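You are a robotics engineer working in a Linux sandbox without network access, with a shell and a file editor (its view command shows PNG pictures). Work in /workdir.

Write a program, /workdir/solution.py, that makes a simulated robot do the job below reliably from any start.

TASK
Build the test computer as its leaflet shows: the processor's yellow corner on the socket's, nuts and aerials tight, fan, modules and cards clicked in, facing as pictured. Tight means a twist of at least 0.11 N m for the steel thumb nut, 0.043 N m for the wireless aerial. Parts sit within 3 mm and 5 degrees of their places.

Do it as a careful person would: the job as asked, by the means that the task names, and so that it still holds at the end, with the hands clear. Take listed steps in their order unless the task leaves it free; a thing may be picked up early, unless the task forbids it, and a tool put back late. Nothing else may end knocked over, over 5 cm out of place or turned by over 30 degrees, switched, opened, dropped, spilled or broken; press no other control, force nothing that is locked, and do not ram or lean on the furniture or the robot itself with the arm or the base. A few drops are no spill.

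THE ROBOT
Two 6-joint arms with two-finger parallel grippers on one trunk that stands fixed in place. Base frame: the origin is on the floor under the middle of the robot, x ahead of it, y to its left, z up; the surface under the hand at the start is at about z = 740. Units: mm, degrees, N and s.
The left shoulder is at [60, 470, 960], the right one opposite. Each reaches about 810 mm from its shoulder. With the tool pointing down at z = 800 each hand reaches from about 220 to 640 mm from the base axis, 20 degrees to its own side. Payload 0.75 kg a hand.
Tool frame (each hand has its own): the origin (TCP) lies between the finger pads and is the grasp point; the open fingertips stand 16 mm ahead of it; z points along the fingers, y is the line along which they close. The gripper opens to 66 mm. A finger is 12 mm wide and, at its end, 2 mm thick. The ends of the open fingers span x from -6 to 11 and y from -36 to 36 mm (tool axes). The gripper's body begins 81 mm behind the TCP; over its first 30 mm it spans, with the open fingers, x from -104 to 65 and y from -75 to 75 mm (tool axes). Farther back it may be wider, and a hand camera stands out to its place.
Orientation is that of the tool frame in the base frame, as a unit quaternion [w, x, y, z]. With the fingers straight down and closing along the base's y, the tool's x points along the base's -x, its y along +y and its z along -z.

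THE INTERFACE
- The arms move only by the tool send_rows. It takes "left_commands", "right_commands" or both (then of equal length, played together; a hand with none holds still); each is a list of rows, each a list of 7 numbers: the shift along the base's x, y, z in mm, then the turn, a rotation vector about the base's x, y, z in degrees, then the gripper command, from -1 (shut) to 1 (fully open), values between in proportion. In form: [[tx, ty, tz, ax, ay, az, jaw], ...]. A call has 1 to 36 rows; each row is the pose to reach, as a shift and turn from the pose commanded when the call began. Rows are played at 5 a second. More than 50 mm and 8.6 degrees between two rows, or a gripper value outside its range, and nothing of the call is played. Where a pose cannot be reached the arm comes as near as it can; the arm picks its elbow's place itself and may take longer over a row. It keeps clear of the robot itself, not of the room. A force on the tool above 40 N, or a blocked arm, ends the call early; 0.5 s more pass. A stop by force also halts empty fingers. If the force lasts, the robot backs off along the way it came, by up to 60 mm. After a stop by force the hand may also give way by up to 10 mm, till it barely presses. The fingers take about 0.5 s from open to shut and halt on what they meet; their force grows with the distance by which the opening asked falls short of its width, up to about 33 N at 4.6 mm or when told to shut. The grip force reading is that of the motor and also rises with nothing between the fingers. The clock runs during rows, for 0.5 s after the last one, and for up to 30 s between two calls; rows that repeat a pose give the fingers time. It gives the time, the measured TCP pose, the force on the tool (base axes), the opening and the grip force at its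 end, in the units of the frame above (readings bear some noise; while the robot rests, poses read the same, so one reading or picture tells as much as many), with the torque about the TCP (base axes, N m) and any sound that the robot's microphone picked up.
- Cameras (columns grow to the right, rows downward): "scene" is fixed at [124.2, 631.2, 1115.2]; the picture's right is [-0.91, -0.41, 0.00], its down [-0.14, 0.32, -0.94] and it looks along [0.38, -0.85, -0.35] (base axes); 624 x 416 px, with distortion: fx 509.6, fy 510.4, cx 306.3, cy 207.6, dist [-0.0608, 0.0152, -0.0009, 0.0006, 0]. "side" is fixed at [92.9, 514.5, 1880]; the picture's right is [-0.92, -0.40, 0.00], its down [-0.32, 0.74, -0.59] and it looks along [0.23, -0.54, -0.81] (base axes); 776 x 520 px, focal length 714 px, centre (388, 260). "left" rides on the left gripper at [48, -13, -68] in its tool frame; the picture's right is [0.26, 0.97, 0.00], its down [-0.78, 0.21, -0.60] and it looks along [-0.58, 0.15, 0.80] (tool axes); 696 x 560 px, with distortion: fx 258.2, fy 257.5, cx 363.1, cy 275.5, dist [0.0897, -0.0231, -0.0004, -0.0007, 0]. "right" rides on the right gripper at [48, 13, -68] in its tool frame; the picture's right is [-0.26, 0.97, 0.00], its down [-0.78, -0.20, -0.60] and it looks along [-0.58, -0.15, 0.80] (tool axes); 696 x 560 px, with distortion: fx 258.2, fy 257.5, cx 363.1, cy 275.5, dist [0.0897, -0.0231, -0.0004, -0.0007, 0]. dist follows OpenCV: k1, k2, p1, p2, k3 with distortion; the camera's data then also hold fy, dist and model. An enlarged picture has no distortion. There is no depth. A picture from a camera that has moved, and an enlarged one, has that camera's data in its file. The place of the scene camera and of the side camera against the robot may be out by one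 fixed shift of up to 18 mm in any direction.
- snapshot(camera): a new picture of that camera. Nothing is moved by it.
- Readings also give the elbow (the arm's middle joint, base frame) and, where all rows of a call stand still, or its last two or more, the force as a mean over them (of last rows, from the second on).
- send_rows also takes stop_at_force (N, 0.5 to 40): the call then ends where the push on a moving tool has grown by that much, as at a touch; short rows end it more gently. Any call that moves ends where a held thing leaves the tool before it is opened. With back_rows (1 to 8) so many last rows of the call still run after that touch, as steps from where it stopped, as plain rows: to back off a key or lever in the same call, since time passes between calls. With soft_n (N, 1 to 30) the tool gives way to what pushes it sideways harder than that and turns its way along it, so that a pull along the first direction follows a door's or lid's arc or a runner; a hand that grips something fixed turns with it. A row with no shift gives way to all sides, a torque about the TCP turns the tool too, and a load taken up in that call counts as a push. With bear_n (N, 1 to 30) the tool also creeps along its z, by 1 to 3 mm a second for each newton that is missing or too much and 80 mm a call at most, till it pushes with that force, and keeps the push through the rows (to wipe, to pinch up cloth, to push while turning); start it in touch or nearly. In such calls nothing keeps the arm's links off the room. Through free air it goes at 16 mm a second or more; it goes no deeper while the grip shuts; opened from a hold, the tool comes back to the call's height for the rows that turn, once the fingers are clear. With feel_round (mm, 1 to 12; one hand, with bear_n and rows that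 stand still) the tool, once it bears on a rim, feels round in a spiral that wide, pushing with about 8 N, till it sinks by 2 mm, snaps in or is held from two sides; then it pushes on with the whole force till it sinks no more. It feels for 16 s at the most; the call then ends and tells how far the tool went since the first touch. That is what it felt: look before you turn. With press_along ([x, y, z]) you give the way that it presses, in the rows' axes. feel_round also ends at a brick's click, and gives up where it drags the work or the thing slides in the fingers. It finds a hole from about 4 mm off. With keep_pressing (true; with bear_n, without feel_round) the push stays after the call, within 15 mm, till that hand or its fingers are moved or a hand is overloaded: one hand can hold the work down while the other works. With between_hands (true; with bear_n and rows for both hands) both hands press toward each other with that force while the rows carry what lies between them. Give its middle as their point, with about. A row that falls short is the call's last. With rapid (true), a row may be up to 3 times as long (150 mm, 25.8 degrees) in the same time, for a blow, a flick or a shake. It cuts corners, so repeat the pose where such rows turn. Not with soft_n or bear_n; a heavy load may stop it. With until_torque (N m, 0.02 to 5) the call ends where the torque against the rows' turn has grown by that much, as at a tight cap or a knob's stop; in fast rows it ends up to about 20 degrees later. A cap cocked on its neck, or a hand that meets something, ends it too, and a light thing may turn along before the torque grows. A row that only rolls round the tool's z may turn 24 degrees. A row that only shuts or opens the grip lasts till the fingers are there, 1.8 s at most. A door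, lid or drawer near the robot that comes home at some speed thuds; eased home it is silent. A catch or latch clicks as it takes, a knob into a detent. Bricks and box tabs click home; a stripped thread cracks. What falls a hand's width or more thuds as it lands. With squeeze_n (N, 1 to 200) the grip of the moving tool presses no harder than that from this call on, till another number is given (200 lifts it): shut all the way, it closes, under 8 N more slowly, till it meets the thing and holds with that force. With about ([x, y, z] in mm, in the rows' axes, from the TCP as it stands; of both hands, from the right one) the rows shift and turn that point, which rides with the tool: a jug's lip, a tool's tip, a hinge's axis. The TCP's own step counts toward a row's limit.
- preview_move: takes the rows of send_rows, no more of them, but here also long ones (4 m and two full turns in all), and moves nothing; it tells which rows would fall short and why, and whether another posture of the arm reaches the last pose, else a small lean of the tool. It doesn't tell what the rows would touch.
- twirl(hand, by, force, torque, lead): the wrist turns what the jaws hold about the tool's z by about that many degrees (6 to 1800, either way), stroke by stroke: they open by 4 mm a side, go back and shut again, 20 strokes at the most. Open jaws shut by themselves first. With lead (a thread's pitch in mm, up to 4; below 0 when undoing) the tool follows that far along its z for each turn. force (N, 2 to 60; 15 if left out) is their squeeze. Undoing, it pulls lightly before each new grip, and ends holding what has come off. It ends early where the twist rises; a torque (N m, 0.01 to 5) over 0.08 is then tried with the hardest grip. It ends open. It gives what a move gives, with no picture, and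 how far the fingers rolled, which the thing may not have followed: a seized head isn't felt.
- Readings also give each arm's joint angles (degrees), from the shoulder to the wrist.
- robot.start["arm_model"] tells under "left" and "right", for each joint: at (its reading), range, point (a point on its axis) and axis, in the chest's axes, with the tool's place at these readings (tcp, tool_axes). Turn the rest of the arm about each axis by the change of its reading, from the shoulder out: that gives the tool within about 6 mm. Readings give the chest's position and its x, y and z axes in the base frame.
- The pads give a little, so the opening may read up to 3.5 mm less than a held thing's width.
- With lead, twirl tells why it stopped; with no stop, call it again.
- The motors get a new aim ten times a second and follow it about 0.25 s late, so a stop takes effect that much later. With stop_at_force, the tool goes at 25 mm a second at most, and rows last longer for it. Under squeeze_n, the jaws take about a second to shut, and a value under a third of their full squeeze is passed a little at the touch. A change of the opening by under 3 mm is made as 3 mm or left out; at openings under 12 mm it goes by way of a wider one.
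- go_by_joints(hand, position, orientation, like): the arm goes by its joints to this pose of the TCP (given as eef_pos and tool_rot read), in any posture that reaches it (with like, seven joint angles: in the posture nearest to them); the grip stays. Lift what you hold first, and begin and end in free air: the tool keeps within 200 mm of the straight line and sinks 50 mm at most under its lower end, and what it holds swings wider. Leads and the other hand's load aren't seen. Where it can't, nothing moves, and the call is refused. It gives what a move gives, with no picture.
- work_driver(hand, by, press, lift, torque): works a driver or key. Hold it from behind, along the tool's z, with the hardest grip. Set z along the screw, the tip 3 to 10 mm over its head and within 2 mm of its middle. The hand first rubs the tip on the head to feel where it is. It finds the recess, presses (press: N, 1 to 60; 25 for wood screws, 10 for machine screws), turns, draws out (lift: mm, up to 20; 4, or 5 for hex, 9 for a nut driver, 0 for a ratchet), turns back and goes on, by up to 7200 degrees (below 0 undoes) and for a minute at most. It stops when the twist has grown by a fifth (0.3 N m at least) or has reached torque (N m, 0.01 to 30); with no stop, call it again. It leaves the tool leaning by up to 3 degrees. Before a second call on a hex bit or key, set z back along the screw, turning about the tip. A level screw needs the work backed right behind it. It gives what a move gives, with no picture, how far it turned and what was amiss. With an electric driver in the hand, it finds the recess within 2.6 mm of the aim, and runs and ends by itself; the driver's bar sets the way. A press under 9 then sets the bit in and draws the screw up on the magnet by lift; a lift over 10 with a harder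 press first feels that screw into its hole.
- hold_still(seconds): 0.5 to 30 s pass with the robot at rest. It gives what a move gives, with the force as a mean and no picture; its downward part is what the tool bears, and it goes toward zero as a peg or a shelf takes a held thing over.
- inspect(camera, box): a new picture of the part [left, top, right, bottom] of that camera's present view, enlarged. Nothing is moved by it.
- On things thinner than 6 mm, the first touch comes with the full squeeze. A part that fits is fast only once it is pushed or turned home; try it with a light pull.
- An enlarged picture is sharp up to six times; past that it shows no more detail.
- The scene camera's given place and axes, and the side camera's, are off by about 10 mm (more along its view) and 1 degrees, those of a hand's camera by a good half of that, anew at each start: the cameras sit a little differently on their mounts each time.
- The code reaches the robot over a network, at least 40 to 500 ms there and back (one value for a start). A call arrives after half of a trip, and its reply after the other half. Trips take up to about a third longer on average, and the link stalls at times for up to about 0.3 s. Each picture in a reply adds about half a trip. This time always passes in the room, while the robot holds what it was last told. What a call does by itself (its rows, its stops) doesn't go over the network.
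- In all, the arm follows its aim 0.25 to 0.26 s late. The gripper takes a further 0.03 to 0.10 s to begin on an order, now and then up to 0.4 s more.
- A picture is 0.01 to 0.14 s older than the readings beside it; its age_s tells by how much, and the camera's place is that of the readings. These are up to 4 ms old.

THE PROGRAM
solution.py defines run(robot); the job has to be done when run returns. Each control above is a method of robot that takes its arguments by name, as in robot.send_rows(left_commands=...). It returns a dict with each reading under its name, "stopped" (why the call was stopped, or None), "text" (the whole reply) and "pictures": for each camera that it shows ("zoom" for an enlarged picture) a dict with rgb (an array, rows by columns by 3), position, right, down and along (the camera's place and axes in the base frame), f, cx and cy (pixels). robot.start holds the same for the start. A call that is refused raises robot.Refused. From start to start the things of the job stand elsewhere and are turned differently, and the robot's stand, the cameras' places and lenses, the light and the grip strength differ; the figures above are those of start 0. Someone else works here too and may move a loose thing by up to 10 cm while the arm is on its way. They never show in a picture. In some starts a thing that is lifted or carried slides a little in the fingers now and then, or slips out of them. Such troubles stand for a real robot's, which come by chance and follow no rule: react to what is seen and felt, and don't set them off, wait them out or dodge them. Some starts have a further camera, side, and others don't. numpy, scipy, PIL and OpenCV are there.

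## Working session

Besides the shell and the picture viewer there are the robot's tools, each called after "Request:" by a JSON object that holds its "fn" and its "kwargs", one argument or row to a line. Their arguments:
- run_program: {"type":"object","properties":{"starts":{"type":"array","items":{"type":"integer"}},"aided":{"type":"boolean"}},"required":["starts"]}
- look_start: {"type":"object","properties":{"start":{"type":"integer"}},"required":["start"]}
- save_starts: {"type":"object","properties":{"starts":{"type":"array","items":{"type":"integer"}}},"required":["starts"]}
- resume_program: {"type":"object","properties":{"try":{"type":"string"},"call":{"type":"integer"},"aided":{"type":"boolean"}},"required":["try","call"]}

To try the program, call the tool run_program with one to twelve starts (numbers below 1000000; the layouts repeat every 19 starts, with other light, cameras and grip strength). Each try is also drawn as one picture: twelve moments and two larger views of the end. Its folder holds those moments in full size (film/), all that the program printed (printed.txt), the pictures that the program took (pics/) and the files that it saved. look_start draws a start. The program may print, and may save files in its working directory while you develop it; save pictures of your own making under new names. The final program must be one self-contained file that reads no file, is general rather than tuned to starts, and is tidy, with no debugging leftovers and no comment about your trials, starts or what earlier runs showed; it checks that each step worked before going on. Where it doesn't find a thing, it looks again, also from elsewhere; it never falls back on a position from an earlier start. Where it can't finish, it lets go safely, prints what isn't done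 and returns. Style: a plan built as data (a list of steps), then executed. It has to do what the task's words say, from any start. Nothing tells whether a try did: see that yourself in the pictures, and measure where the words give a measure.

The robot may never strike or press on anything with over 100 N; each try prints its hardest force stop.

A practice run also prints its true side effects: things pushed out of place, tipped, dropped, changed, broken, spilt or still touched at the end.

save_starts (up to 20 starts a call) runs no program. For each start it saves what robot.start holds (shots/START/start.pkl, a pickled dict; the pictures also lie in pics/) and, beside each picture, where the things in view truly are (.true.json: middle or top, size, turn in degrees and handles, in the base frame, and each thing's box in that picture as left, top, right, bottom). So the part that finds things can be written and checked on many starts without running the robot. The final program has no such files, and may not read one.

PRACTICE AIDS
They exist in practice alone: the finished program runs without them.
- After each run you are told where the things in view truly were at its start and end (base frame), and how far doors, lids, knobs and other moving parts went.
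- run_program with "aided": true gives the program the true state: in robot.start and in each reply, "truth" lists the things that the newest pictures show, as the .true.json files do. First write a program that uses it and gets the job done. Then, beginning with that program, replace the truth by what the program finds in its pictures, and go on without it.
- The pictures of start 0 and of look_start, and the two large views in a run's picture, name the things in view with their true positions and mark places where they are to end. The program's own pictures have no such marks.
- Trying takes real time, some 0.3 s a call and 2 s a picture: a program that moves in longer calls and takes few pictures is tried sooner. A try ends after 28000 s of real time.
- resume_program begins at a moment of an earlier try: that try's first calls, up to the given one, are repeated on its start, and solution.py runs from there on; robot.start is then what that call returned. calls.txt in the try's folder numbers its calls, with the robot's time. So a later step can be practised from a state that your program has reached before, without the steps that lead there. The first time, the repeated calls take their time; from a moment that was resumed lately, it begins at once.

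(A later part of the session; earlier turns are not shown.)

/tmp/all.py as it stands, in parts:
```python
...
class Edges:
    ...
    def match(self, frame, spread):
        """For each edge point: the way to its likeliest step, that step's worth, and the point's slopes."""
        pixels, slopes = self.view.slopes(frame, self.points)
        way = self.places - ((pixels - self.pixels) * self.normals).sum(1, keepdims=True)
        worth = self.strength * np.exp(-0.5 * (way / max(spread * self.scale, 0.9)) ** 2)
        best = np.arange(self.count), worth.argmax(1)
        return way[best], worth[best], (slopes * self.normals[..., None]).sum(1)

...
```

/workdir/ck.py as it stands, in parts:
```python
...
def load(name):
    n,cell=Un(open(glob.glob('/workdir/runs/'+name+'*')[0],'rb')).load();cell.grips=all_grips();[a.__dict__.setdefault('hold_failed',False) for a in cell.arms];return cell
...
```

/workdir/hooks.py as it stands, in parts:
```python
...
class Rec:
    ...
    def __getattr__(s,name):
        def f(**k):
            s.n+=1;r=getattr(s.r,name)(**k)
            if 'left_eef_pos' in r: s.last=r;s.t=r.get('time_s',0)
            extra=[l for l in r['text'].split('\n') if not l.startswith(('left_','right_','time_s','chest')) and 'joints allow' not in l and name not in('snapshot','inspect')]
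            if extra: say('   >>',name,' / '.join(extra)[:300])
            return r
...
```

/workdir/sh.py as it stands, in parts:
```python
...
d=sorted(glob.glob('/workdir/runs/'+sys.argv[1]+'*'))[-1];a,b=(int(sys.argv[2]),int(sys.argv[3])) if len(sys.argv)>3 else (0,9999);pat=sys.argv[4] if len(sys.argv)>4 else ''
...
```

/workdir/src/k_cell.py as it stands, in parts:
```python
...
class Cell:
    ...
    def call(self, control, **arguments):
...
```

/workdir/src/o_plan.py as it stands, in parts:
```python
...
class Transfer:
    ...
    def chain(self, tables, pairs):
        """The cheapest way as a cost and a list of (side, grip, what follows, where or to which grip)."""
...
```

View /workdir/runs/037_start3/film.png

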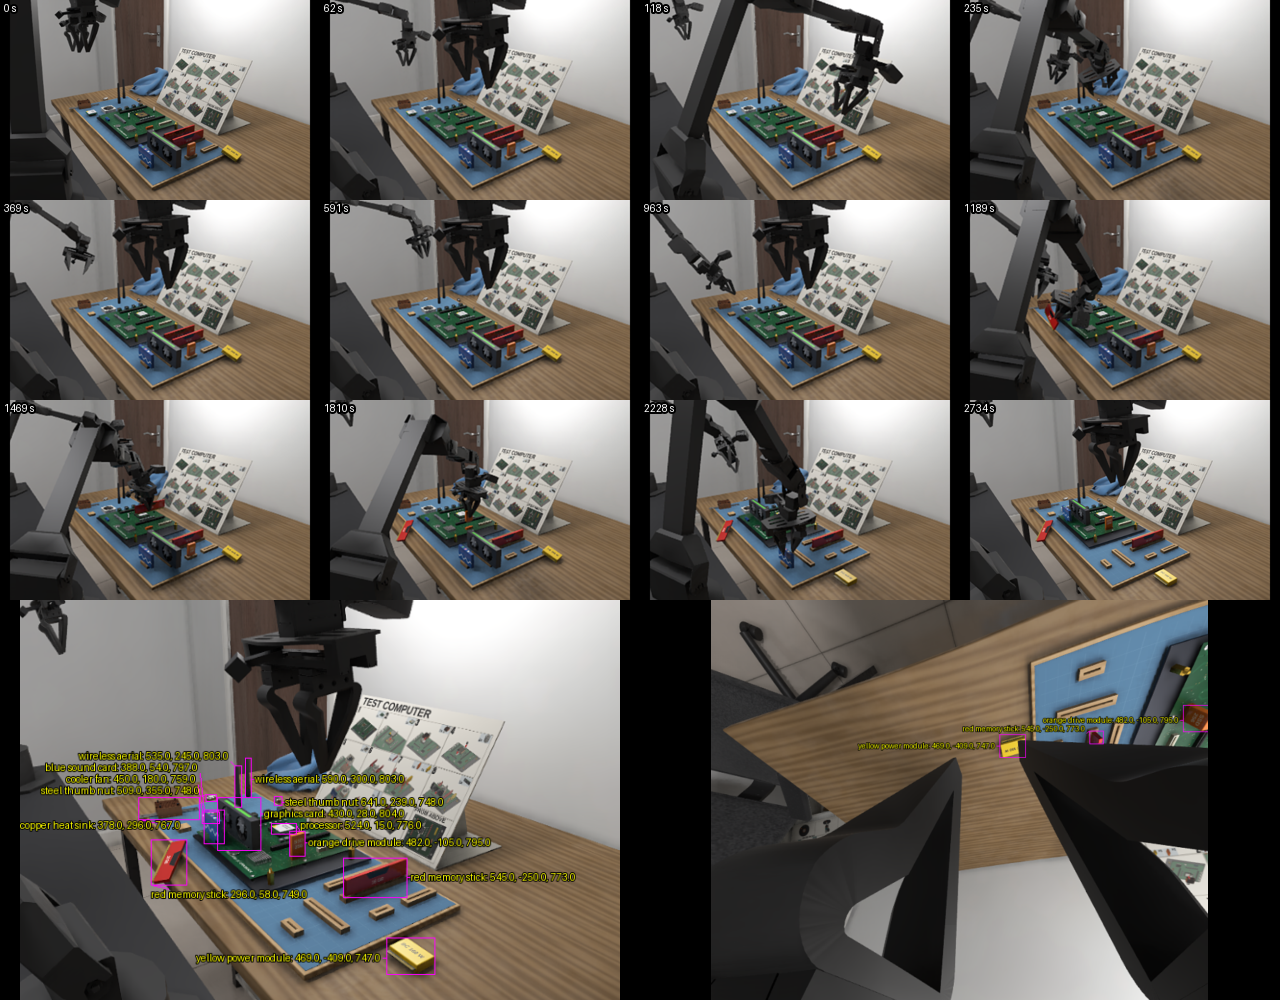

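```bash
cd /workdir; grep -h "out of reach" runs/0*/log.txt | cut -c1-220 | head -20; ./py - <<'E'
import numpy as np
np.set_printoptions(precision=1,suppress=True,linewidth=200)
M=np.loadtxt('runs/037_start3/moves.txt')
from r_run import *
for m in M:
    if 106<=m[0]<=123:
        X=chain(m[1],m[17:23])[0];Y=chain(m[1],m[23:29])[0]
        print(int(m[0]),'aim',m[11:17],'read',m[23:29],'cmd',X[:3,3],X[:3,2].round(2)*10,X[:3,0].round(2)*10,'at',Y[:3,3])
E
cat src/g_hand.py | sed -n 1,77p
```

```text
[115]    >> send_rows left hand out of reach, approached as far as the arm can: row 4 (row 4: the arm would meet the robot's body; short by 4.0 mm and 0.0 degrees)
[116]    >> send_rows left hand out of reach, approached as far as the arm can: row 1 (row 1: the arm would meet the robot's body; short by 17.0 mm and 2.0 degrees)
[117]    >> send_rows left hand out of reach, approached as far as the arm can: row 1 (row 1: the arm would meet the robot's body; short by 4.0 mm and 0.0 degrees)
[118]    >> send_rows left hand out of reach, approached as far as the arm can: row 1 (row 1: the arm would meet the robot's body; short by 4.0 mm and 0.0 degrees)
107 aim [ -1.1  38.6  89.5  33.7  86.  -79. ] read [ -1.1  38.4  89.9  33.6  85.9 -78.8] cmd [444.2 366.  841.5] [-4.3 -5.6 -7. ] [-5.   8.  -3.3] at [438.9 366.9 832.8]
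111 aim [  5. -32. 118.   0.  85.   5.] read [  5.  -31.9 118.    0.1  84.9   5. ] cmd [ 282.2 -450.6 1073.1] [ 1.7  0.1 -9.9] [-9.9  0.  -1.7] at [ 281.5 -450.3 1069.2]
112 aim [  51.7   -2.7  154.8 -106.7   24.2  -46.9] read [  52.    -2.6  154.8 -106.1   24.4  -47.4] cmd [304.6 287.9 851. ] [ 6.4 -1.8 -7.4] [ 7.  -2.6  6.7] at [301.8 289.7 847.1]
115 aim [  42.5   19.6  146.1 -143.8   27.6  -15. ] read [  49.     3.6  153.2 -119.6   24.4  -35.2] cmd [357.1 273.1 782.5] [ 6.2 -2.  -7.6] [ 7.1 -2.5  6.5] at [314.6 286.2 828.9]
116 aim [  42.1   21.   145.3 -145.2   27.9  -14. ] read [  48.9    3.7  153.1 -119.8   24.4  -35.1] cmd [373.8 273.1 777.3] [ 6.5 -1.9 -7.4] [ 7.  -2.3  6.7] at [315.1 286.2 828.8]
117 aim [  41.8   21.9  144.7 -146.    28.2  -13.4] read [  48.9    3.6  153.1 -119.6   24.3  -35.3] cmd [376.4 272.6 774.1] [ 6.5 -2.  -7.4] [ 7.  -2.3  6.7] at [315.2 286.  829. ]
118 aim [  41.5   22.8  144.2 -146.8   28.4  -12.8] read [  49.     3.6  153.  -119.5   24.3  -35.4] cmd [377.6 271.7 772.9] [ 6.5 -2.  -7.4] [ 7.  -2.3  6.8] at [315.3 285.8 829.1]
119 aim [  42.1   21.   145.3 -145.2   27.9  -14. ] read [  50.2    1.8  153.2 -114.1   24.5  -40. ] cmd [370.7 272.7 781.2] [ 6.5 -2.  -7.4] [ 7.  -2.3  6.8] at [312.5 285.4 836. ]
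120 aim [  41.8   21.9  144.7 -146.    28.2  -13.4] read [  49.2    3.1  153.2 -118.9   24.3  -35.9] cmd [376.4 272.6 774.1] [ 6.5 -2.  -7.4] [ 7.  -2.3  6.7] at [314.6 285.3 831.3]
121 aim [  41.5   22.8  144.2 -146.8   28.4  -12.8] read [  48.9    3.7  153.1 -119.7   24.4  -35.1] cmd [377.6 271.7 772.9] [ 6.5 -2.  -7.4] [ 7.  -2.3  6.8] at [315.1 286.1 828.8]
123 aim [  42.6   19.3  146.2 -143.6   27.5  -15.2] read [  51.1   -0.6  153.8 -110.    23.9  -43.9] cmd [366.9 273.9 784.8] [ 6.4 -2.  -7.4] [ 7.  -2.3  6.7] at [306.7 285.5 842.1]
from f_parts import *


# ---------------------------------------------------------------- the gripper

OPEN, TIP, PAD_X = 66.0, 16.0, 3.0

# Cuts through a finger: z, then its span in x and, from the inside of its tip, in y.
FINGER = np.array([(16, -1.4, 8.4, 0, 2), (0, -7, 11.3, 1.6, 9.3), (-25, -16, 16.4, 4.2, 20.3), (-33, -19, 29, 5, 24),
                   (-46, -24, 33, 6.2, 25), (-58, -28, 32, 7, 25), (-80, -26, 27, 8, 28)], float)
FINGER_EDGES = np.array([(-1.5, -0.1, 15.8, -23.9, 6.15, -46.1), (8.35, 2.3, 15.6, 16.5, 20.2, -25.05),
                         (2.48, 1.7, -0.5, -14.72, 6.48, -48.06), (1.5, 1.83, 0.7, 6.24, 4.23, -23.4),
                         (8.9, 0.48, 13.2, 15.6, 4.46, -22.35)]).reshape(-1, 2, 3)


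def finger_cut(z):
    return [np.interp(-z, -FINGER[:, 0], FINGER[:, column]) for column in range(1, 5)]


def finger_balls():
    """Balls (middle and radius) that fill one finger."""
    balls, z = [], TIP - 1.2
    while z > -80:
        left, right, inner, outer = finger_cut(z)
        radius = (outer - inner) / 2
        count = int(np.ceil((right - left - 2 * radius) / (1.5 * radius))) + 1
        balls += [(x, inner + radius, z, 1.05 * radius) for x in np.linspace(left + radius, right - radius, count)]
        z -= 1.5 * radius
    return np.array(balls)


FINGER_BALLS = finger_balls()
BODY_BALLS = np.array([(x, y, -101, 27) for x in (-16, 11) for y in (-53, -18, 18, 53)]
                      + [(x, y, -116, 29) for x in (-58, -94) for y in (-6, 6)]
                      + [(0, 0, z, 37) for z in (-140, -172, -204)] + [(38, 0, -105, 17)], float)


def hand_balls(sign, gap):
    """Balls that fill a gripper, in its tool frame."""
    finger = FINGER_BALLS + [0, gap / 2, 0, 0]
    return np.vstack([finger, finger * [1, -1, 1, 1], BODY_BALLS, [(56, 13 * sign, -86, 22)]])


def coarse_hand(gap):
    """A few balls that hold a gripper."""
    finger = ((3.5, 1, 12, 6), (2, 5, 2, 9), (1, 9, -13, 13), (4, 14, -34, 22), (3, 16, -60, 28))
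    return np.array([(x, side * (y + gap / 2), z, radius) for x, y, z, radius in finger for side in (-1, 1)]
                    + [(-2, -38, -101, 42), (-2, 38, -101, 42), (-76, 0, -116, 46), (52, 0, -92, 36), (0, 0, -170, 50)])


class Fingers:
    """The straight edges of the open fingers, to be fitted like a shape."""
    spacing = 2

    def __init__(self, gap):
        lines = np.vstack([(FINGER_EDGES + [0, gap / 2, 0]) * [1, side, 1] for side in (-1, 1)])
        counts = (norm(lines[:, 1] - lines[:, 0], axis=1) / self.spacing).astype(int)
        self.points = np.vstack([np.linspace(*line, count) for line, count in zip(lines, counts)])
        self.along = np.repeat(unit(lines[:, 1] - lines[:, 0]), counts, 0)

    def outline(self, eye):
        return self.points, self.along, np.ones(len(self.points), bool)


def mask_fingers(view, tool, gap, margin=0.7):
    """Marks the pixels that the fingers of a gripper cover."""
    to_camera = inverse(view.camera) @ tool
    share = np.linspace(0, 1, 7)[:, None, None]
    for side in (-1, 1):
        cuts = np.array([[(x, side * (y + gap / 2), z + margin) for x in (left - margin, right + margin)
                          for y in (inner - margin, outer + margin)] for z, left, right, inner, outer in FINGER])
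        for one, other in zip(cuts, cuts[1:]):
            corners = one + share * (other - one)
            local = carry(to_camera, (corners + share[:, None] * (corners[:, [2, 3, 0, 1]] - corners)).reshape(-1, 3))
            local = local[local[:, 2] > 3]
            if len(local) > 2:
                cv2.fillConvexPoly(view.free, cv2.convexHull(view.pixels(local).astype(np.int32)), 0)
```

```bash
cd /workdir; grep -v "press\|^\[.*land\|shut" runs/037_start0/log.txt | cut -c1-190 | sed -n 1,62p
```

```text
[62]   coarse processor 0.30
[62]   coarse thumb nut 0.29
[71]   find thumb nut 0.35 [102.34 226.07  19.38] tilt 90.7 moved 0.6 79 twins [0.35 0.23]
[71] STEP 0 processor into its socket sim 165s
[77]   find processor 0.45 [-119.77  199.04   21.96] tilt 13.4 moved 2.5 14 twins [0.45 0.3  0.38 0.39]
[77]   plan processor right set in 0.0s 3.6
[91]   take processor right tilt 26 open 56 sup 0.51 refit [-0.32  0.72  0.    1.35 -0.46  0.9 ] gap 36.8/36.0 miss [ 0.19  0.25  0.41 -0.02  0.05 -0.11]
[94]   measure processor sup 0.62 gap 36.8 change [ 0.35 -0.52 -2.95 -0.04  8.38 -0.96] doubt [0.7]
[96]   measure processor sup 0.74 gap 36.8 change [ 0.42 -0.18 -1.22 -3.52  0.14 -1.05] doubt [0.7]
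[96]   plan processor right set in 0.4s 15.3 R:set in
[96]   set_in right tilt 22.0
[102]   measure processor sup 0.64 gap 36.8 change [ 0.02 -0.07 -0.16 -0.87  0.87 -0.31] doubt [0.15, 0.15]
[123]   measure processor sup 0.69 gap 36.8 change [-0.03 -0.03  0.08 -0.06  0.61  0.38] doubt [0.15, 0.15]
[128]   measure processor sup 0.64 gap 36.8 change [-0.16  0.03 -0.06 -0.06 -0.15  0.08] doubt [0.15, 0.15]
[145]   measure processor sup 0.67 gap 36.8 change [ 0.21 -0.36  0.18 -0.14  0.07  0.04] doubt [0.15, 0.15]
[150]   measure processor sup 0.64 gap 36.8 change [ 0.23  0.46  0.06 -0.27  0.26 -0.11] doubt [0.15, 0.15]
[176]   measure processor sup 0.49 gap 36.8 change [-2.28 -0.02  4.3   6.3   0.24  2.08] doubt [0.15, 0.15]
[180]   measure processor sup 0.49 gap 36.8 change [ 0.02 -0.23  0.2   0.01  0.04 -0.01] doubt [0.15, 0.15]
[185]   measure processor sup 0.40 gap 36.8 change [-0.03  0.54 -0.74 -2.    4.2  -0.57] doubt [0.15, 0.15]
[201]   measure processor sup 0.41 gap 36.8 change [ 0.37 -0.16 -1.95  0.26  0.28  0.41] doubt [0.15, 0.15]
!! processor into its socket: the processor does not go in
[202]   plan processor right put down 0.2s 9.4 R:put down R:set in
[206]   measure processor sup 0.53 gap 36.8 change [-0.82 -0.08 -0.65  1.9  -1.    0.25] doubt [0.7]
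[222]   find processor 0.55 [  22.41 -390.93    1.3 ] tilt 0.8 moved 3.1 1 twins [0.55 0.48 0.47 0.47]
[222]   plan processor right set in 0.0s 2.6
[236]   take processor right tilt 1 open 56 sup 0.81 refit [ 0.09  0.11 -0.13  0.51  0.82 -0.06] gap 34.4/36.0 miss [ 1.05  0.22  0.3   0.15 -0.24 -0.01]
[239]   measure processor sup 0.73 gap 33.9 change [-0.32  0.29  0.72  0.4  -0.38  0.22] doubt [0.7]
[239]   plan processor right set in 0.0s 0.3
[239]   set_in right tilt 0.5
[240]    >> send_rows stopped in row 15 (right hand): the held thing left the tool; the commanded pose is now the measured one
[241]   stopped the left arm was stopped in row 15 (right hand): the held thing left the tool; the commanded pose is now the measured one
!! processor into its socket: the left arm was stopped in row 15 (right hand): the held thing left the tool; the commanded pose is now the measured one
!! processor into its socket: the processor has slipped from the right hand
[283]   find processor 0.67 [  15.97 -398.81    1.75] tilt 0.3 moved 1.5 3 twins [0.67 0.55 0.55 0.54]
[283]   plan processor right set in 0.0s 2.4
[293]   take processor right tilt 0 open 56 sup 0.80 refit [ 0.22 -0.13 -0.15  0.07  0.58 -0.06] gap 34.8/36.0 miss [ 0.95 -0.09 -0.78  0.02 -0.04  0.4 ]
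[296]   measure processor sup 0.74 gap 34.8 change [ 0.15  0.24  0.33  0.22 -0.53  0.34] doubt [0.7]
[296]   plan processor right set in 0.0s 0.6
[296]   set_in right tilt 0.4000000000000057
[303]   measure processor sup 0.58 gap 34.8 change [ 0.78 -0.51  1.51  0.01 -2.56 -0.15] doubt [0.15, 0.15]
[308]    >> send_rows stopped in row 5 (right hand): the held thing left the tool; the commanded pose is now the measured one
[309]   stopped the right arm was stopped in row 5 (right hand): the held thing left the tool; the commanded pose is now the measured one
!! processor into its socket: the right arm was stopped in row 5 (right hand): the held thing left the tool; the commanded pose is now the measured one
!! processor into its socket: the processor has slipped from the right hand
[314] STEP 1 heat sink onto the studs sim 554s
[320]   find heat sink 0.44 [-140.77  288.66   27.5 ] tilt 0.5 moved 1.1 180 twins [0.44 0.29]
[320]   plan heat sink right set in 0.0s 5.7
[329]   take heat sink right tilt 40 open 66 sup 0.61 refit [-0.12  0.09 -0.12 -0.15 -0.46  0.11] gap 53.5/54.0 miss [ 0.58  0.94 -0.34  0.32  0.02 -0.23]
[331]   measure heat sink sup 0.50 gap 53.5 change [-0.1  -0.37 -0.31 -0.25  1.19 -0.31] doubt [0.1]
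[331]   plan heat sink right set in 0.0s 0.6
[331]   set_in right tilt 41.400000000000006
[336]   measure heat sink sup 0.51 gap 53.5 change [-0.34 -0.18  0.11  0.04 -0.61 -0.07] doubt [0.1, 0.15]
[357]   measure heat sink sup 0.52 gap 53.5 change [ 0.11  0.03  0.13 -0.06 -1.21 -0.03] doubt [0.1, 0.15]
[362]   seat heat sink 0.56 [ 0.05  0.23 -0.27  0.62 -0.01 -0.27]
[362] STEP 2 near thumb nut tight sim 627s
[372]   find thumb nut 0.41 [149.64   4.11   8.19] tilt 91.4 moved 0.2 138 twins [0.41 0.27]
[372]   plan thumb nut right put down 8.1s 16.9 R:put down R:set in
[376]   take thumb nut right tilt 31 open 22 sup 0.04 refit [-0.82  0.08 -0.31 -0.1   0.1   0.39] gap 21.4/15.5 miss [ -6.66 -21.74  38.53   0.07   0.07  -0.58]
!! near thumb nut tight: the thumb nut is not where it was
[385]   find thumb nut 0.38 [175.05 -26.87   7.51] tilt 90.7 moved 40.1 103 twins [0.38 0.26]
[394]   find thumb nut 0.44 [175.21 -26.79   7.55] tilt 91.2 moved 0.2 1 twins [0.44 0.3 ]
[394]   plan thumb nut right hand over 1.0s 11.6 R:hand over L:set in
```

```bash
cd /workdir; grep -v "press\|^\[.*land\|shut\|stopped" runs/037_start0/log.txt | cut -c1-150 | sed -n '58,215p' | sed 's/doubt//; s/  */ /g; s/measure/m/'
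```

```text
[408] m thumb nut sup 0.69 gap 13.9 change [ 1.85 0.03 -2.18 0.2 -0. -0.65] [0.7]
[408] plan thumb nut right hand over 0.9s 9.3 R:hand over L:set in
[418] m thumb nut sup 0.68 gap 13.7 change [ -3.47 -0.08 5.21 -0.08 -12.17 0.37] [0.7, 0.7]
[422] m thumb nut sup 0.68 gap 13.7 change [-0.11 0.06 0.12 -0.11 -0.18 -0.09] [0.7, 0.7]
[434] take thumb nut left tilt 75 open 26 sup 0.73 refit [ 2.62 3.24 -0.5 0.78 -3.8 -11.85] gap 14.1/15.5 miss [ 0.21 -0.44 0.26 -0.24 -0.
[438] m thumb nut sup 0.73 gap 13.9 change [-0.13 -0.47 0.77 1.32 1.36 -0.59] [0.7]
[438] plan thumb nut left set in 0.0s 0.5
[438] set_in left tilt 31.30000000000001
[446] m thumb nut sup 0.54 gap 13.9 change [ 0.61 1.09 -0.7 -0.37 -0.06 -0.26] [0.15, 0.15]
[458] m thumb nut sup 0.64 gap 13.9 change [ 0.02 0.04 -0.17 0.08 1.98 -0.02] [0.15, 0.15]
[464] seat thumb nut 0.64 [-0.43 0.24 -0.11 1.56 1.39 0. ]
[464] stroke right spare 14 len 180 tilt 10.0 [-4.49 -2.59 23.24] 0.1s
[491] seat thumb nut 0.72 [-0.38 -0.16 -0.82 -0.23 0.72 0. ]
[491] STEP 3 far thumb nut tight sim 900s
[500] find thumb nut 0.40 [102.19 226.39 20.08] tilt 92.3 moved 0.8 2 twins [0.4 0.19]
[500] plan thumb nut left hand over 0.8s 15.4 L:hand over R:set in
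[510] take thumb nut left tilt 7 open 44 sup 0.76 refit [ 0.24 -0.33 -1.11 0.08 0. -0.28] gap 23.7/23.7 miss [-0.07 -0.31 -0.26 -0.02 -0.07 -0.0
[513] m thumb nut sup 0.67 gap 23.7 change [ 0.48 -0.24 -1.52 -1.22 -0. 0.49] [0.7]
[513] plan thumb nut left hand over 0.8s 10.0 L:hand over R:set in
[523] m thumb nut sup 0.70 gap 23.7 change [-0.29 0.13 1.32 0.63 0.04 0.01] [0.7, 0.7]
[539] take thumb nut right tilt 60 open 26 sup 0.65 refit [ 0.34 -1.3 1.02 0.41 0.01 0.06] gap 14.2/15.5 miss [ 0.16 0.17 0.72 0.21 -0.26 0
[543] m thumb nut sup 0.68 gap 14.2 change [-1.89 -0. 3.92 -0. -1.89 -0. ] [0.7]
[545] m thumb nut sup 0.70 gap 14.2 change [-0.1 -0.02 0.3 -0.03 -0.02 -0.03] [0.7]
[545] plan thumb nut right set in 0.0s 0.5
[545] set_in right tilt 32.099999999999994
[553] m thumb nut sup 0.67 gap 14.1 change [ 2.09 -0.17 -3.72 -0.34 0.59 -0.25] [0.7, 0.15]
[557] m thumb nut sup 0.64 gap 14.1 change [ 0.29 0. -0.02 -0.33 1.21 -0.16] [0.7, 0.15]
[568] m thumb nut sup 0.78 gap 14.1 change [-1.32 -0.22 2.63 -0.69 1.67 -0.43] [0.7, 0.7]
[573] m thumb nut sup 0.64 gap 13.9 change [ 1.71 0.18 -1.64 1.04 3.27 0.59] [0.7, 0.15]
[588] m thumb nut sup 0.71 gap 13.9 change [ 0.96 0.03 -0.66 -0.7 2.09 -0.44] [0.7, 0.15]
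[594] seat thumb nut 0.70 [-0.7 0.29 0.02 1.48 1.41 0. ]
!! far thumb nut tight: there is no room to turn the thumb nut
!! far thumb nut tight: there is no room to turn the thumb nut
!! far thumb nut tight: there is no room to turn the thumb nut
!! far thumb nut tight: there is no room to turn the thumb nut
!! far thumb nut tight: there is no room to turn the thumb nut
[599] STEP 4 fan clicked onto the heat sink sim 1081s
[605] find fan 0.66 [-39.93 200.11 19.89] tilt 0.2 moved 0.4 1 twins [0.66]
[605] plan fan right set in 0.0s 2.4
[615] take fan right tilt 20 open 66 sup 0.88 refit [-0.14 -0.22 -0.14 0.09 0.02 0.3 ] gap 51.1/52.0 miss [-0.36 -0.59 -0.82 -0.21 0. 0.09]
[618] m fan sup 0.84 gap 51.1 change [ 0.42 0.26 0.33 -0.03 0.01 -0.55] [0.15]
[618] plan fan right set in 0.0s 0.7
[618] set_in right tilt 20.099999999999994
[624] seat heat sink 0.58 [ 0.16 -0.15 -0.88 0.54 0. -0.05]
[628] m fan sup 0.81 gap 51.1 change [ 0.11 -0.61 0.34 0.16 -0.18 -0.08] [0.15, 0.15]
[645] m fan sup 0.83 gap 51.1 change [-0.39 -0.06 0.07 0.09 0.01 0.08] [0.15, 0.15]
[649] >> send_rows heard: snap
[656] seat fan 0.83 [-0.82 0.37 -0.09 0.1 0.03 -0.47]
[656] STEP 5 left memory stick clicked in sim 1168s
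[662] find memory stick 0.48 [ 55.01 -183.66 33.56] tilt 0.6 moved 2.0 180 twins [0.48 0.17]
[662] plan memory stick right set in 0.0s 0.8
[671] take memory stick right tilt 20 open 27 sup 0.64 refit [ 1.1 -0.34 -0.4 -0.89 0.28 0.02] gap 5.8/7.0 miss [ 0.68 -0.29 -1.05 -0.16 -0.29 -
[673] m memory stick sup 0.76 gap 5.8 change [-0.47 0.09 0.77 0.89 0.32 0.31] [0.1]
[673] plan memory stick right set in 0.0s 0.4
[673] set_in right tilt 19.400000000000006
[680] m memory stick sup 0.61 gap 5.8 change [ 0.67 -0.41 -0.32 -0.83 -0.24 -0.17] [0.1, 0.7]
[687] m memory stick sup 0.64 gap 5.8 change [ 0.68 0.5 -0.02 -2.37 -0.09 -0.7 ] [0.1, 0.7]
[701] m memory stick sup 0.56 gap 5.8 change [ 10.26 -0.22 -10.11 2.02 0.27 0.96] [0.1, 0.7]
[704] m memory stick sup 0.55 gap 5.8 change [ 0.99 -0.04 -0.48 -0.14 -0.02 0.06] [0.1, 0.7]
[719] m memory stick sup 0.59 gap 5.8 change [-0.91 0.55 0.29 -2.04 0.17 -0.72] [0.1, 0.7]
[728] >> go_by_joints stops so far: 1, the hardest at 46 N
[728] plan memory stick right hand over 0.7s 13.4 R:hand over L:hand over R:set in
[729] >> send_rows stops so far: 1, the hardest at 46 N
[730] >> send_rows stops so far: 1, the hardest at 46 N
[731] >> send_rows stops so far: 1, the hardest at 46 N
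[732] >> send_rows stops so far: 1, the hardest at 46 N
[733] >> send_rows stops so far: 1, the hardest at 46 N
[736] m memory stick sup 0.67 gap 5.8 change [-1.44 -0.19 0.43 2.66 2.68 0.35] [0.1, 0.15]
[739] m memory stick sup 0.66 gap 5.8 change [-0.81 0.04 0.78 -0.12 -0.06 -0.18] [0.1, 0.15]
[742] >> send_rows stops so far: 1, the hardest at 46 N
[743] >> send_rows stops so far: 1, the hardest at 46 N
[744] >> send_rows stops so far: 1, the hardest at 46 N
[745] >> send_rows stops so far: 1, the hardest at 46 N
[746] >> send_rows stops so far: 1, the hardest at 46 N
[747] >> send_rows stops so far: 1, the hardest at 46 N
[748] >> send_rows stops so far: 1, the hardest at 46 N
[749] >> send_rows stops so far: 1, the hardest at 46 N
[750] >> send_rows stops so far: 1, the hardest at 46 N
[751] >> send_rows stops so far: 1, the hardest at 46 N
[752] >> send_rows stops so far: 1, the hardest at 46 N
[753] >> send_rows stops so far: 1, the hardest at 46 N
[754] >> send_rows stops so far: 1, the hardest at 46 N
[755] >> send_rows stops so far: 1, the hardest at 46 N
[755] take memory stick left tilt 53 open 17 sup 0.73 refit [-2.2 -0.21 -2.02 3.69 0.31 0.47] gap 5.8/7.0 miss [-0.27 -0.93 -0.6 -0.21 -0.17 0
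[756] >> send_rows stops so far: 1, the hardest at 46 N
[757] >> send_rows stops so far: 1, the hardest at 46 N
[759] m memory stick sup 0.66 gap 5.8 change [-0.03 0.34 -0.39 -0.74 0.17 -0.03] [0.15]
[759] plan memory stick left hand over 0.4s 6.7 L:hand over R:set in
[760] >> send_rows stops so far: 1, the hardest at 46 N
[761] >> send_rows stops so far: 1, the hardest at 46 N
[762] >> send_rows stops so far: 1, the hardest at 46 N
[766] m memory stick sup 0.65 gap 5.8 change [-0.08 -0.38 0.04 0.27 0.13 -0.14] [0.15, 0.15]
[769] >> send_rows stops so far: 1, the hardest at 46 N
[770] >> send_rows stops so far: 1, the hardest at 46 N
[771] >> send_rows stops so far: 1, the hardest at 46 N
[772] >> send_rows stops so far: 1, the hardest at 46 N
[773] >> send_rows stops so far: 1, the hardest at 46 N
[774] >> send_rows stops so far: 1, the hardest at 46 N
[774] take memory stick right tilt 56 open 17 sup 0.65 refit [ 0.98 0.06 0.06 -0.22 -0.15 0.68] gap 5.8/7.0 miss [ 0.49 0.53 -0.09 0.07 -0.26 -
[775] >> send_rows stops so far: 1, the hardest at 46 N
[776] >> send_rows stops so far: 1, the hardest at 46 N
[777] m memory stick sup 0.70 gap 5.8 change [-0.35 0.23 0.24 0.38 0.68 -0.01] [0.1]
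[777] plan memory stick right set in 0.0s 0.3
[777] set_in right tilt 19.19999999999999
[778] >> send_rows stops so far: 1, the hardest at 46 N
[779] >> send_rows stops so far: 1, the hardest at 46 N
[780] >> send_rows stops so far: 1, the hardest at 46 N
[781] >> send_rows stops so far: 1, the hardest at 46 N
[782] >> send_rows stops so far: 1, the hardest at 46 N
[785] m memory stick sup 0.62 gap 5.8 change [ 0.24 -0.52 1.4 0.09 -4.22 0.53] [0.1, 0.7]
[788] m memory stick sup 0.61 gap 5.8 change [ 0.01 -0.01 -0.08 0. 0. -0.02] [0.1, 0.7]
[789] >> send_rows stops so far: 1, the hardest at 46 N
[790] >> send_rows stops so far: 1, the hardest at 46 N
[791] >> send_rows stops so far: 1, the hardest at 46 N
[792] >> send_rows stops so far: 1, the hardest at 46 N
[793] >> send_rows stops so far: 1, the hardest at 46 N
[794] >> send_rows stops so far: 1, the hardest at 46 N
[795] >> send_rows stops so far: 1, the hardest at 46 N
[796] >> send_rows stops so far: 1, the hardest at 46 N
[797] >> send_rows stops so far: 1, the hardest at 46 N
[798] >> send_rows stops so far: 1, the hardest at 46 N
[801] m memory stick sup 0.69 gap 5.8 change [ 0.78 0.18 -0.1 -1.25 0.67 -0.36] [0.1, 0.7]
[802] >> send_rows stops so far: 1, the hardest at 46 N
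[803] >> send_rows stops so far: 1, the hardest at 46 N
[804] >> send_rows stops so far: 1, the hardest at 46 N
[805] >> send_rows stops so far: 1, the hardest at 46 N
[806] >> send_rows stops so far: 1, the hardest at 46 N
[807] >> send_rows stops so far: 1, the hardest at 46 N
[808] >> send_rows stops so far: 1, the hardest at 46 N
[809] >> send_rows stops so far: 1, the hardest at 46 N
[812] m memory stick sup 0.59 gap 5.8 change [ 0.75 -0.22 -1.51 0.7 1.1 0.32] [0.1, 0.7]
[813] >> send_rows stops so far: 1, the hardest at 46 N
[814] >> send_rows stops so far: 1, the hardest at 46 N
[815] >> send_rows stops so far: 1, the hardest at 46 N
[816] >> send_rows stops so far: 1, the hardest at 46 N
[817] >> send_rows stops so far: 1, the hardest at 46 N
[818] >> send_rows stops so far: 1, the hardest at 46 N
[819] >> send_rows stops so far: 1, the hardest at 46 N
[820] >> send_rows stops so far: 1, the hardest at 46 N
[821] >> send_rows stops so far: 1, the hardest at 46 N
[822] >> send_rows stops so far: 1, the hardest at 46 N
[823] >> send_rows stops so far: 1, the hardest at 46 N
[826] m memory stick sup 0.67 gap 5.8 change [ 0.16 0.33 0.3 -1.17 0.16 -0.36] [0.1, 0.7]
[827] >> send_rows stops so far: 1, the hardest at 46 N
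[828] >> send_rows stops so far: 1, the hardest at 46 N
[829] >> send_rows stops so far: 1, the hardest at 46 N
[830] >> send_rows stops so far: 1, the hardest at 46 N
[831] >> send_rows stops so far: 1, the hardest at 46 N
[832] >> send_rows stops so far: 1, the hardest at 46 N
[833] >> send_rows stops so far: 1, the hardest at 46 N
[834] >> send_rows stops so far: 1, the hardest at 46 N
[837] m memory stick sup 0.57 gap 5.8 change [ 0.48 -0.2 -1.63 1.34 -2.12 0.54] [0.1, 0.7]
[838] >> send_rows stops so far: 1, the hardest at 46 N
[839] >> send_rows stops so far: 1, the hardest at 46 N
[840] >> send_rows stops so far: 1, the hardest at 46 N
[841] >> send_rows stops so far: 1, the hardest at 46 N
[842] >> send_rows stops so far: 1, the hardest at 46 N
[843] >> send_rows stops so far: 1, the hardest at 46 N
```

```bash
cd /workdir; sed -i "s/and 'joints allow' not in l/and 'joints allow' not in l and 'stops so far' not in l/" hooks.py; cat > lg.py <<'E'
"lg.py RUN first last [skip-regex] : compact log"
import sys,re
run,a,b=sys.argv[1],int(sys.argv[2]),int(sys.argv[3]);skip=sys.argv[4] if len(sys.argv)>4 else 'zzz';n=0
for l in open(f'/workdir/runs/{run}/log.txt'):
    m=re.match(r'\[(\d+)\]',l);n=int(m[1]) if m else n
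    if a<=n<=b and 'stops so far' not in l and not re.search(skip,l):
        l=re.sub(r'-?\d+\.\d\d(?=[ \]])',lambda m:m[0] if abs(float(m[0]))<1 and l[:m.start()].count('[')==l[:m.start()].count(']') else f'{float(m[0]):.1f}',l.rstrip())
        for x,y in (('measure','m'),('doubt','d'),('change','ch'),('memory stick','RAM'),('thumb nut','nut'),(' module',''),(' card',''),('send_rows ',''),('; the commanded pose is now the measured one','')): l=l.replace(x,y)
        print(re.sub(r'\[ ','[',re.sub(' +',' ',l)).replace('-0.0','0').replace('0.0 ','0 ')[:170])
E
./py lg.py 037_start0 673 730; cat sh.py; ./py sh.py 037_start0 680 728
```

```text
[673] m RAM sup 0.76 gap 5.8 ch [-0.5 0.1 0.8 0.9 0.3 0.3] d [0.1]
[673] plan RAM right set in 0.0s 0.4
[673] set_in right tilt 19.400000000000006
[680] m RAM sup 0.61 gap 5.8 ch [0.7 -0.4 -0.3 -0.8 -0.2 -0.2] d [0.1, 0.7]
[683] land 3 calls [0.6 -0.4 -0.7 0.1 -0.2 0.1]
[684] press 3 0N [1.3 -0.1 5.1]
[687] m RAM sup 0.64 gap 5.8 ch [0.7 0.5 0 -2.4 -0.1 -0.7 ] d [0.1, 0.7]
[688] press 4 4N [1.3 -1.5 5.7]
[689] press 4 8N [0. -1.9 5.4]
[690] press 4 12N [-0.9 -2. 4.7]
[691] press 4 16N [-1.6 -2.1 3.6]
[692] press 4 20N [-1.5 -2. 3.1]
[693] press 4 24N [-1.8 -2.3 2.7]
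[694] press 4 28N [-2.3 -2.3 2.4]
[695] press 4 32N [-2.9 -2.2 1.6]
[696] press 4 36N [-10.4 -1. -9.9]
[697] press 4 22N [-7.3 -1.2 -9.5]
[701] m RAM sup 0.56 gap 5.8 ch [10.3 -0.2 -10.1 2.0 0.3 1.0] d [0.1, 0.7]
[704] m RAM sup 0.55 gap 5.8 ch [1.0 0 -0.5 -0.1 0 0.1] d [0.1, 0.7]
[712] land 8 calls [0.5 -0.7 1.2 0.2 0 -0.2]
[713] press 3 0N [1.2 1.1 7.5]
[714] press 3 0N [0.8 0.6 5.6]
[715] press 3 0N [0.8 0.6 5.6]
[716] press 3 2N [1.6 -0.8 5.1]
[719] m RAM sup 0.59 gap 5.8 ch [-0.9 0.6 0.3 -2.0 0.2 -0.7] d [0.1, 0.7]
[720] press 4 4N [0.5 -1.7 4.7]
[721] press 4 8N [-1.6 -1.9 4.7]
[722] press 4 12N [-2.5 -2.1 3.8]
[723] press 4 16N [-2.9 -2. 2.4]
[724] press 4 20N [-2.8 -1.9 2.1]
[725] press 4 24N [-3. -2. 1.7]
[726] press 4 28N [-3.2 -2.1 1.3]
[728] stopped the right arm was stopped in row 4 (right hand): the force on the tool passed its limit at 46 N (the readings are from after the stop); the commanded pose i
!! left RAM clicked in: the right arm was stopped in row 4 (right hand): the force on the tool passed its limit at 46 N (the readings are from after the stop); the comman
[728] plan RAM right hand over 0.7s 13.4 R:hand over L:hand over R:set in
"contact sheet of dbg pictures: sh.py rundir [first last] [width]"
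import sys,glob,cv2,numpy as np
d=sorted(glob.glob('/workdir/runs/'+sys.argv[1]+'*'))[-1];a,b=(int(sys.argv[2]),int(sys.argv[3])) if len(sys.argv)>3 else (0,9999);pat=sys.argv[4] if len(sys.argv)>4 else ''
ims=[cv2.imread(f) for f in sorted(glob.glob(d+f'/dbg/*{pat}*.jpg')) if a<=int(f.split('/')[-1][:4])<=b]
tiles=[im[:,i:i+330] for im in ims for i in range(0,im.shape[1],330)];n=4 if len(tiles)<=16 else 6
tiles+=[np.zeros_like(tiles[0])]*(-len(tiles)%n);o=np.vstack([np.hstack(tiles[i:i+n]) for i in range(0,len(tiles),n)])
if n>4:o=cv2.resize(o,None,fx=.75,fy=.75,interpolation=cv2.INTER_AREA)
cv2.imwrite('/tmp/a.png',o);print(d,len(tiles))
/workdir/runs/037_start0 12
```

View /tmp/a.png

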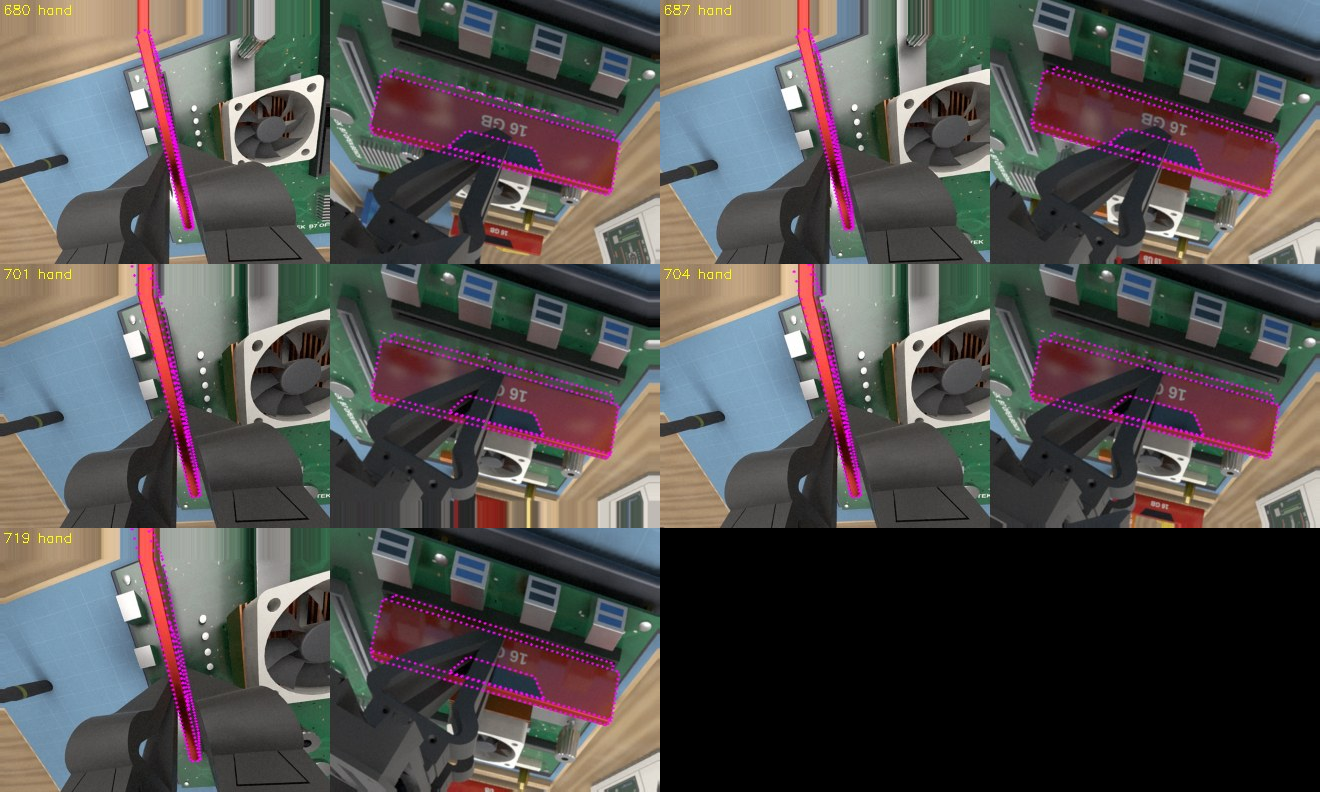

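```bash
cd /workdir; cat ck.py; cat > big.py <<'E'
"big.py RUN call... : large overlays of the dbg hand pickles (close views)"
import sys,glob,pickle,cv2,numpy as np
ims=[]
for n in sys.argv[2:]:
    n,_,which=n.partition(':')
    d=pickle.load(open(glob.glob(f'/workdir/runs/{sys.argv[1]}/dbg/{int(n):04d}_*.pkl')[0],'rb'))
    for i,v in enumerate(d['views']):
        if which and str(i) not in which: continue
        v=v['close'] or v;im=(255*(v['picture']['rgb'][...,::-1]/255.)**(1/1.6)).astype(np.uint8);ims.append(cv2.resize(im,(640,515),interpolation=cv2.INTER_CUBIC))
ims+=[np.zeros_like(ims[0])]*(len(ims)%2)
cv2.imwrite('/tmp/a.png',np.vstack([np.hstack(ims[i:i+2]) for i in range(0,len(ims),2)]))
E
./py big.py 037_start0 687 719; ./py lg.py 037_start0 777 990 'land|shut|find|take|plan' | grep -v " 0N\| 2N" | head -90 | paste - - | cut -c1-200
```

```text
"offline: from ck import *; cell=load('021_start9/ck_0146')"
import subprocess,os,sys,glob,re,types
_code='\n'.join(re.sub(r'^from [a-z]_\w+ import \*\n+','',open(f).read(),flags=re.M) for f in sorted(glob.glob('/workdir/src/[a-z]_*.py')))
open('/tmp/all.py','w').write(_code);exec(compile(_code,'/tmp/all.py','exec'))
exec(open('/workdir/hooks.py').read().split("def wrap(")[0])
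def load(name):
    n,cell=Un(open(glob.glob('/workdir/runs/'+name+'*')[0],'rb')).load();cell.grips=all_grips();[a.__dict__.setdefault('hold_failed',False) for a in cell.arms];return cell
def nearest(cell,balls,skip=()):
    out=[]
    for t in cell.things:
        if t.frame is not None and t not in skip:
            d=depth_in(t.shape.solids,carry(inverse(t.frame),balls[:,:3])).min(1)-balls[:,3];out.append((round(d.min(),1),t.name,balls[d.argmin()].round()))
    return sorted(out,key=lambda o:o[0])[:3]
def unpack(d,cell):
    if d is None: return None
    v=View(d['picture'],d['camera']);v.free=np.unpackbits(d['free'])[:v.free.size].reshape(v.free.shape).astype(np.float32);v.doubt=d['doubt'];v.mat=d['mat'];v.picture=d['picture']
    v.arm=[a for a in cell.arms if a.side==d['side']][0];v.close=unpack(d['close'],cell);return v
def views_of(f,cell):
    d=pickle.load(open(glob.glob('/workdir/runs/'+f+'*.pkl')[0],'rb'));return [unpack(v,cell) for v in d['views']],d
KIND={k.name:k for k in KINDS}
def show(rows,size=(440,352)):
    Image.fromarray(np.vstack([np.hstack([overlay(v,[(sh,X)],size) for v in vs]) for vs,sh,X in rows])).save('/tmp/a.png')
[777] m RAM sup 0.70 gap 5.8 ch [-0.3 0.2 0.2 0.4 0.7 0] d [0.1]	[777] set_in right tilt 19.19999999999999
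[785] m RAM sup 0.62 gap 5.8 ch [0.2 -0.5 1.4 0.1 -4.2 0.5] d [0.1, 0.7]	[788] m RAM sup 0.61 gap 5.8 ch [0 0 -0.1 0. 0. 0] d [0.1, 0.7]
[801] m RAM sup 0.69 gap 5.8 ch [0.8 0.2 -0.1 -1.2 0.7 -0.4] d [0.1, 0.7]	[802] press 4 4N [1.1 -1.3 5.2]
[803] press 4 8N [-0.6 -1.5 4.9]	[804] press 4 12N [-2.3 -1.7 3.8]
[805] press 4 16N [-2.6 -1.9 3.3]	[806] press 4 20N [-3.1 -2.2 2.9]
[807] press 4 24N [-3.6 -2.4 1.3]	[808] press 4 14N [-0.6 -0.8 2.4]
[812] m RAM sup 0.59 gap 5.8 ch [0.8 -0.2 -1.5 0.7 1.1 0.3] d [0.1, 0.7]	[826] m RAM sup 0.67 gap 5.8 ch [0.2 0.3 0.3 -1.2 0.2 -0.4] d [0.1, 0.7]
[827] press 4 4N [-0.2 -1.1 4.7]	[828] press 4 8N [-2.1 -1.4 4. ]
[829] press 4 12N [-2. -1.8 2.6]	[830] press 4 16N [-2. -1.9 2.3]
[831] press 4 20N [-2.5 -2. 1.6]	[832] press 4 24N [-3.4 -2.4 0.6]
[833] press 4 14N [-1. -1. 1.7]	[837] m RAM sup 0.57 gap 5.8 ch [0.5 -0.2 -1.6 1.3 -2.1 0.5] d [0.1, 0.7]
[846] m RAM sup 0.66 gap 5.8 ch [0.4 0.3 0.3 -1.6 0.2 -0.5] d [0.1, 0.7]	[847] press 4 4N [-0.9 -1.7 4.6]
[848] press 4 8N [-2.3 -2. 3.8]	[849] press 4 12N [-2.2 -2.3 2.6]
[850] press 4 16N [-2.3 -2.2 2.3]	[851] press 4 20N [-3. -2.1 0.9]
[852] press 4 24N [-3.6 -2.4 0. ]	[853] press 4 14N [-1.2 -1.2 1.4]
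[857] m RAM sup 0.58 gap 5.8 ch [0.6 -0.3 -2.2 1.7 -1.3 0.2] d [0.1, 0.7]	[870] m RAM sup 0.64 gap 5.8 ch [0.1 0.2 0.4 -1.3 -0.2 -0.2] d [0.1, 0.7]
[871] press 4 4N [-0.6 -1.3 4.3]	[872] press 4 8N [-1.3 -1.6 3.6]
[873] press 4 12N [-2.1 -1.9 2.7]	[874] press 4 16N [-2.3 -2.1 2.1]
[875] press 4 20N [-3.4 -2.2 -1.1]	[876] press 4 12N [-1.5 -0.9 -0.2]
!! left RAM clicked in: the RAM does not go in	[883] m RAM sup 0.68 gap 5.8 ch [0.3 0.1 -0.3 1.3 1.8 0.1] d [0.1, np.float64(0.9899494936611665)]
[897] m RAM sup 0.69 gap 5.8 ch [0.1 0.1 -1.1 -0.1 0.1 -0.1] d [0.1]	[897] set_in left tilt 49.900000000000006
[902] board slid [-3.3 -1.8 0 -0.1 0 0.4 ]	[904] m RAM sup 0.58 gap 5.8 ch [1.5 -0.8 -0.4 -0.2 -0.5 -0.4] d [0.1, 0.1]
[907] m RAM sup 0.58 gap 5.8 ch [0.3 0.2 -0.2 -0.1 0.1 0] d [0.1, 0.1]	[926] m RAM sup 0.55 gap 5.8 ch [-0.8 -0.1 0.8 -0. 0.3 -0.1] d [0.1, 0.1]
[927] press 4 4N [0.8 -0.1 3.6]	[928] press 4 8N [-1.4 0.5 0.2]
[929] press 4 12N [-1.8 0.8 -2.4]	[930] press 4 7N [-0.3 -0.7 -2. ]
[936] seat RAM 0.58 [-0.4 1.1 -0.1 2.7 -0.2 0.2]	[936] STEP 6 right RAM clicked in sim 1606s
[954] m RAM sup 0.78 gap 5.8 ch [-0.3 0. 0.6 1. 0.3 0.2] d [0.1]	[954] set_in right tilt 1.0999999999999943
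[959] m RAM sup 0.68 gap 5.8 ch [-0.2 0.2 -1.0 0.1 -0.2 0] d [0.1, 0.1]	[972] m RAM sup 0.68 gap 5.8 ch [0. 0.1 -0.2 0 0.1 0] d [0.1, 0.1]
[973] press 4 4N [0.7 -0.1 4.9]	[974] press 4 8N [0.5 -0.2 4.1]
[975] press 4 12N [-0.2 -0.6 0.2]	[976] press 4 7N [-0.2 -0.4 0.2]
[981] seat RAM 0.65 [-0.4 -0.7 -0.1 -0.5 0.1 0.1 ]	[981] STEP 7 orange clicked in sim 1675s
```

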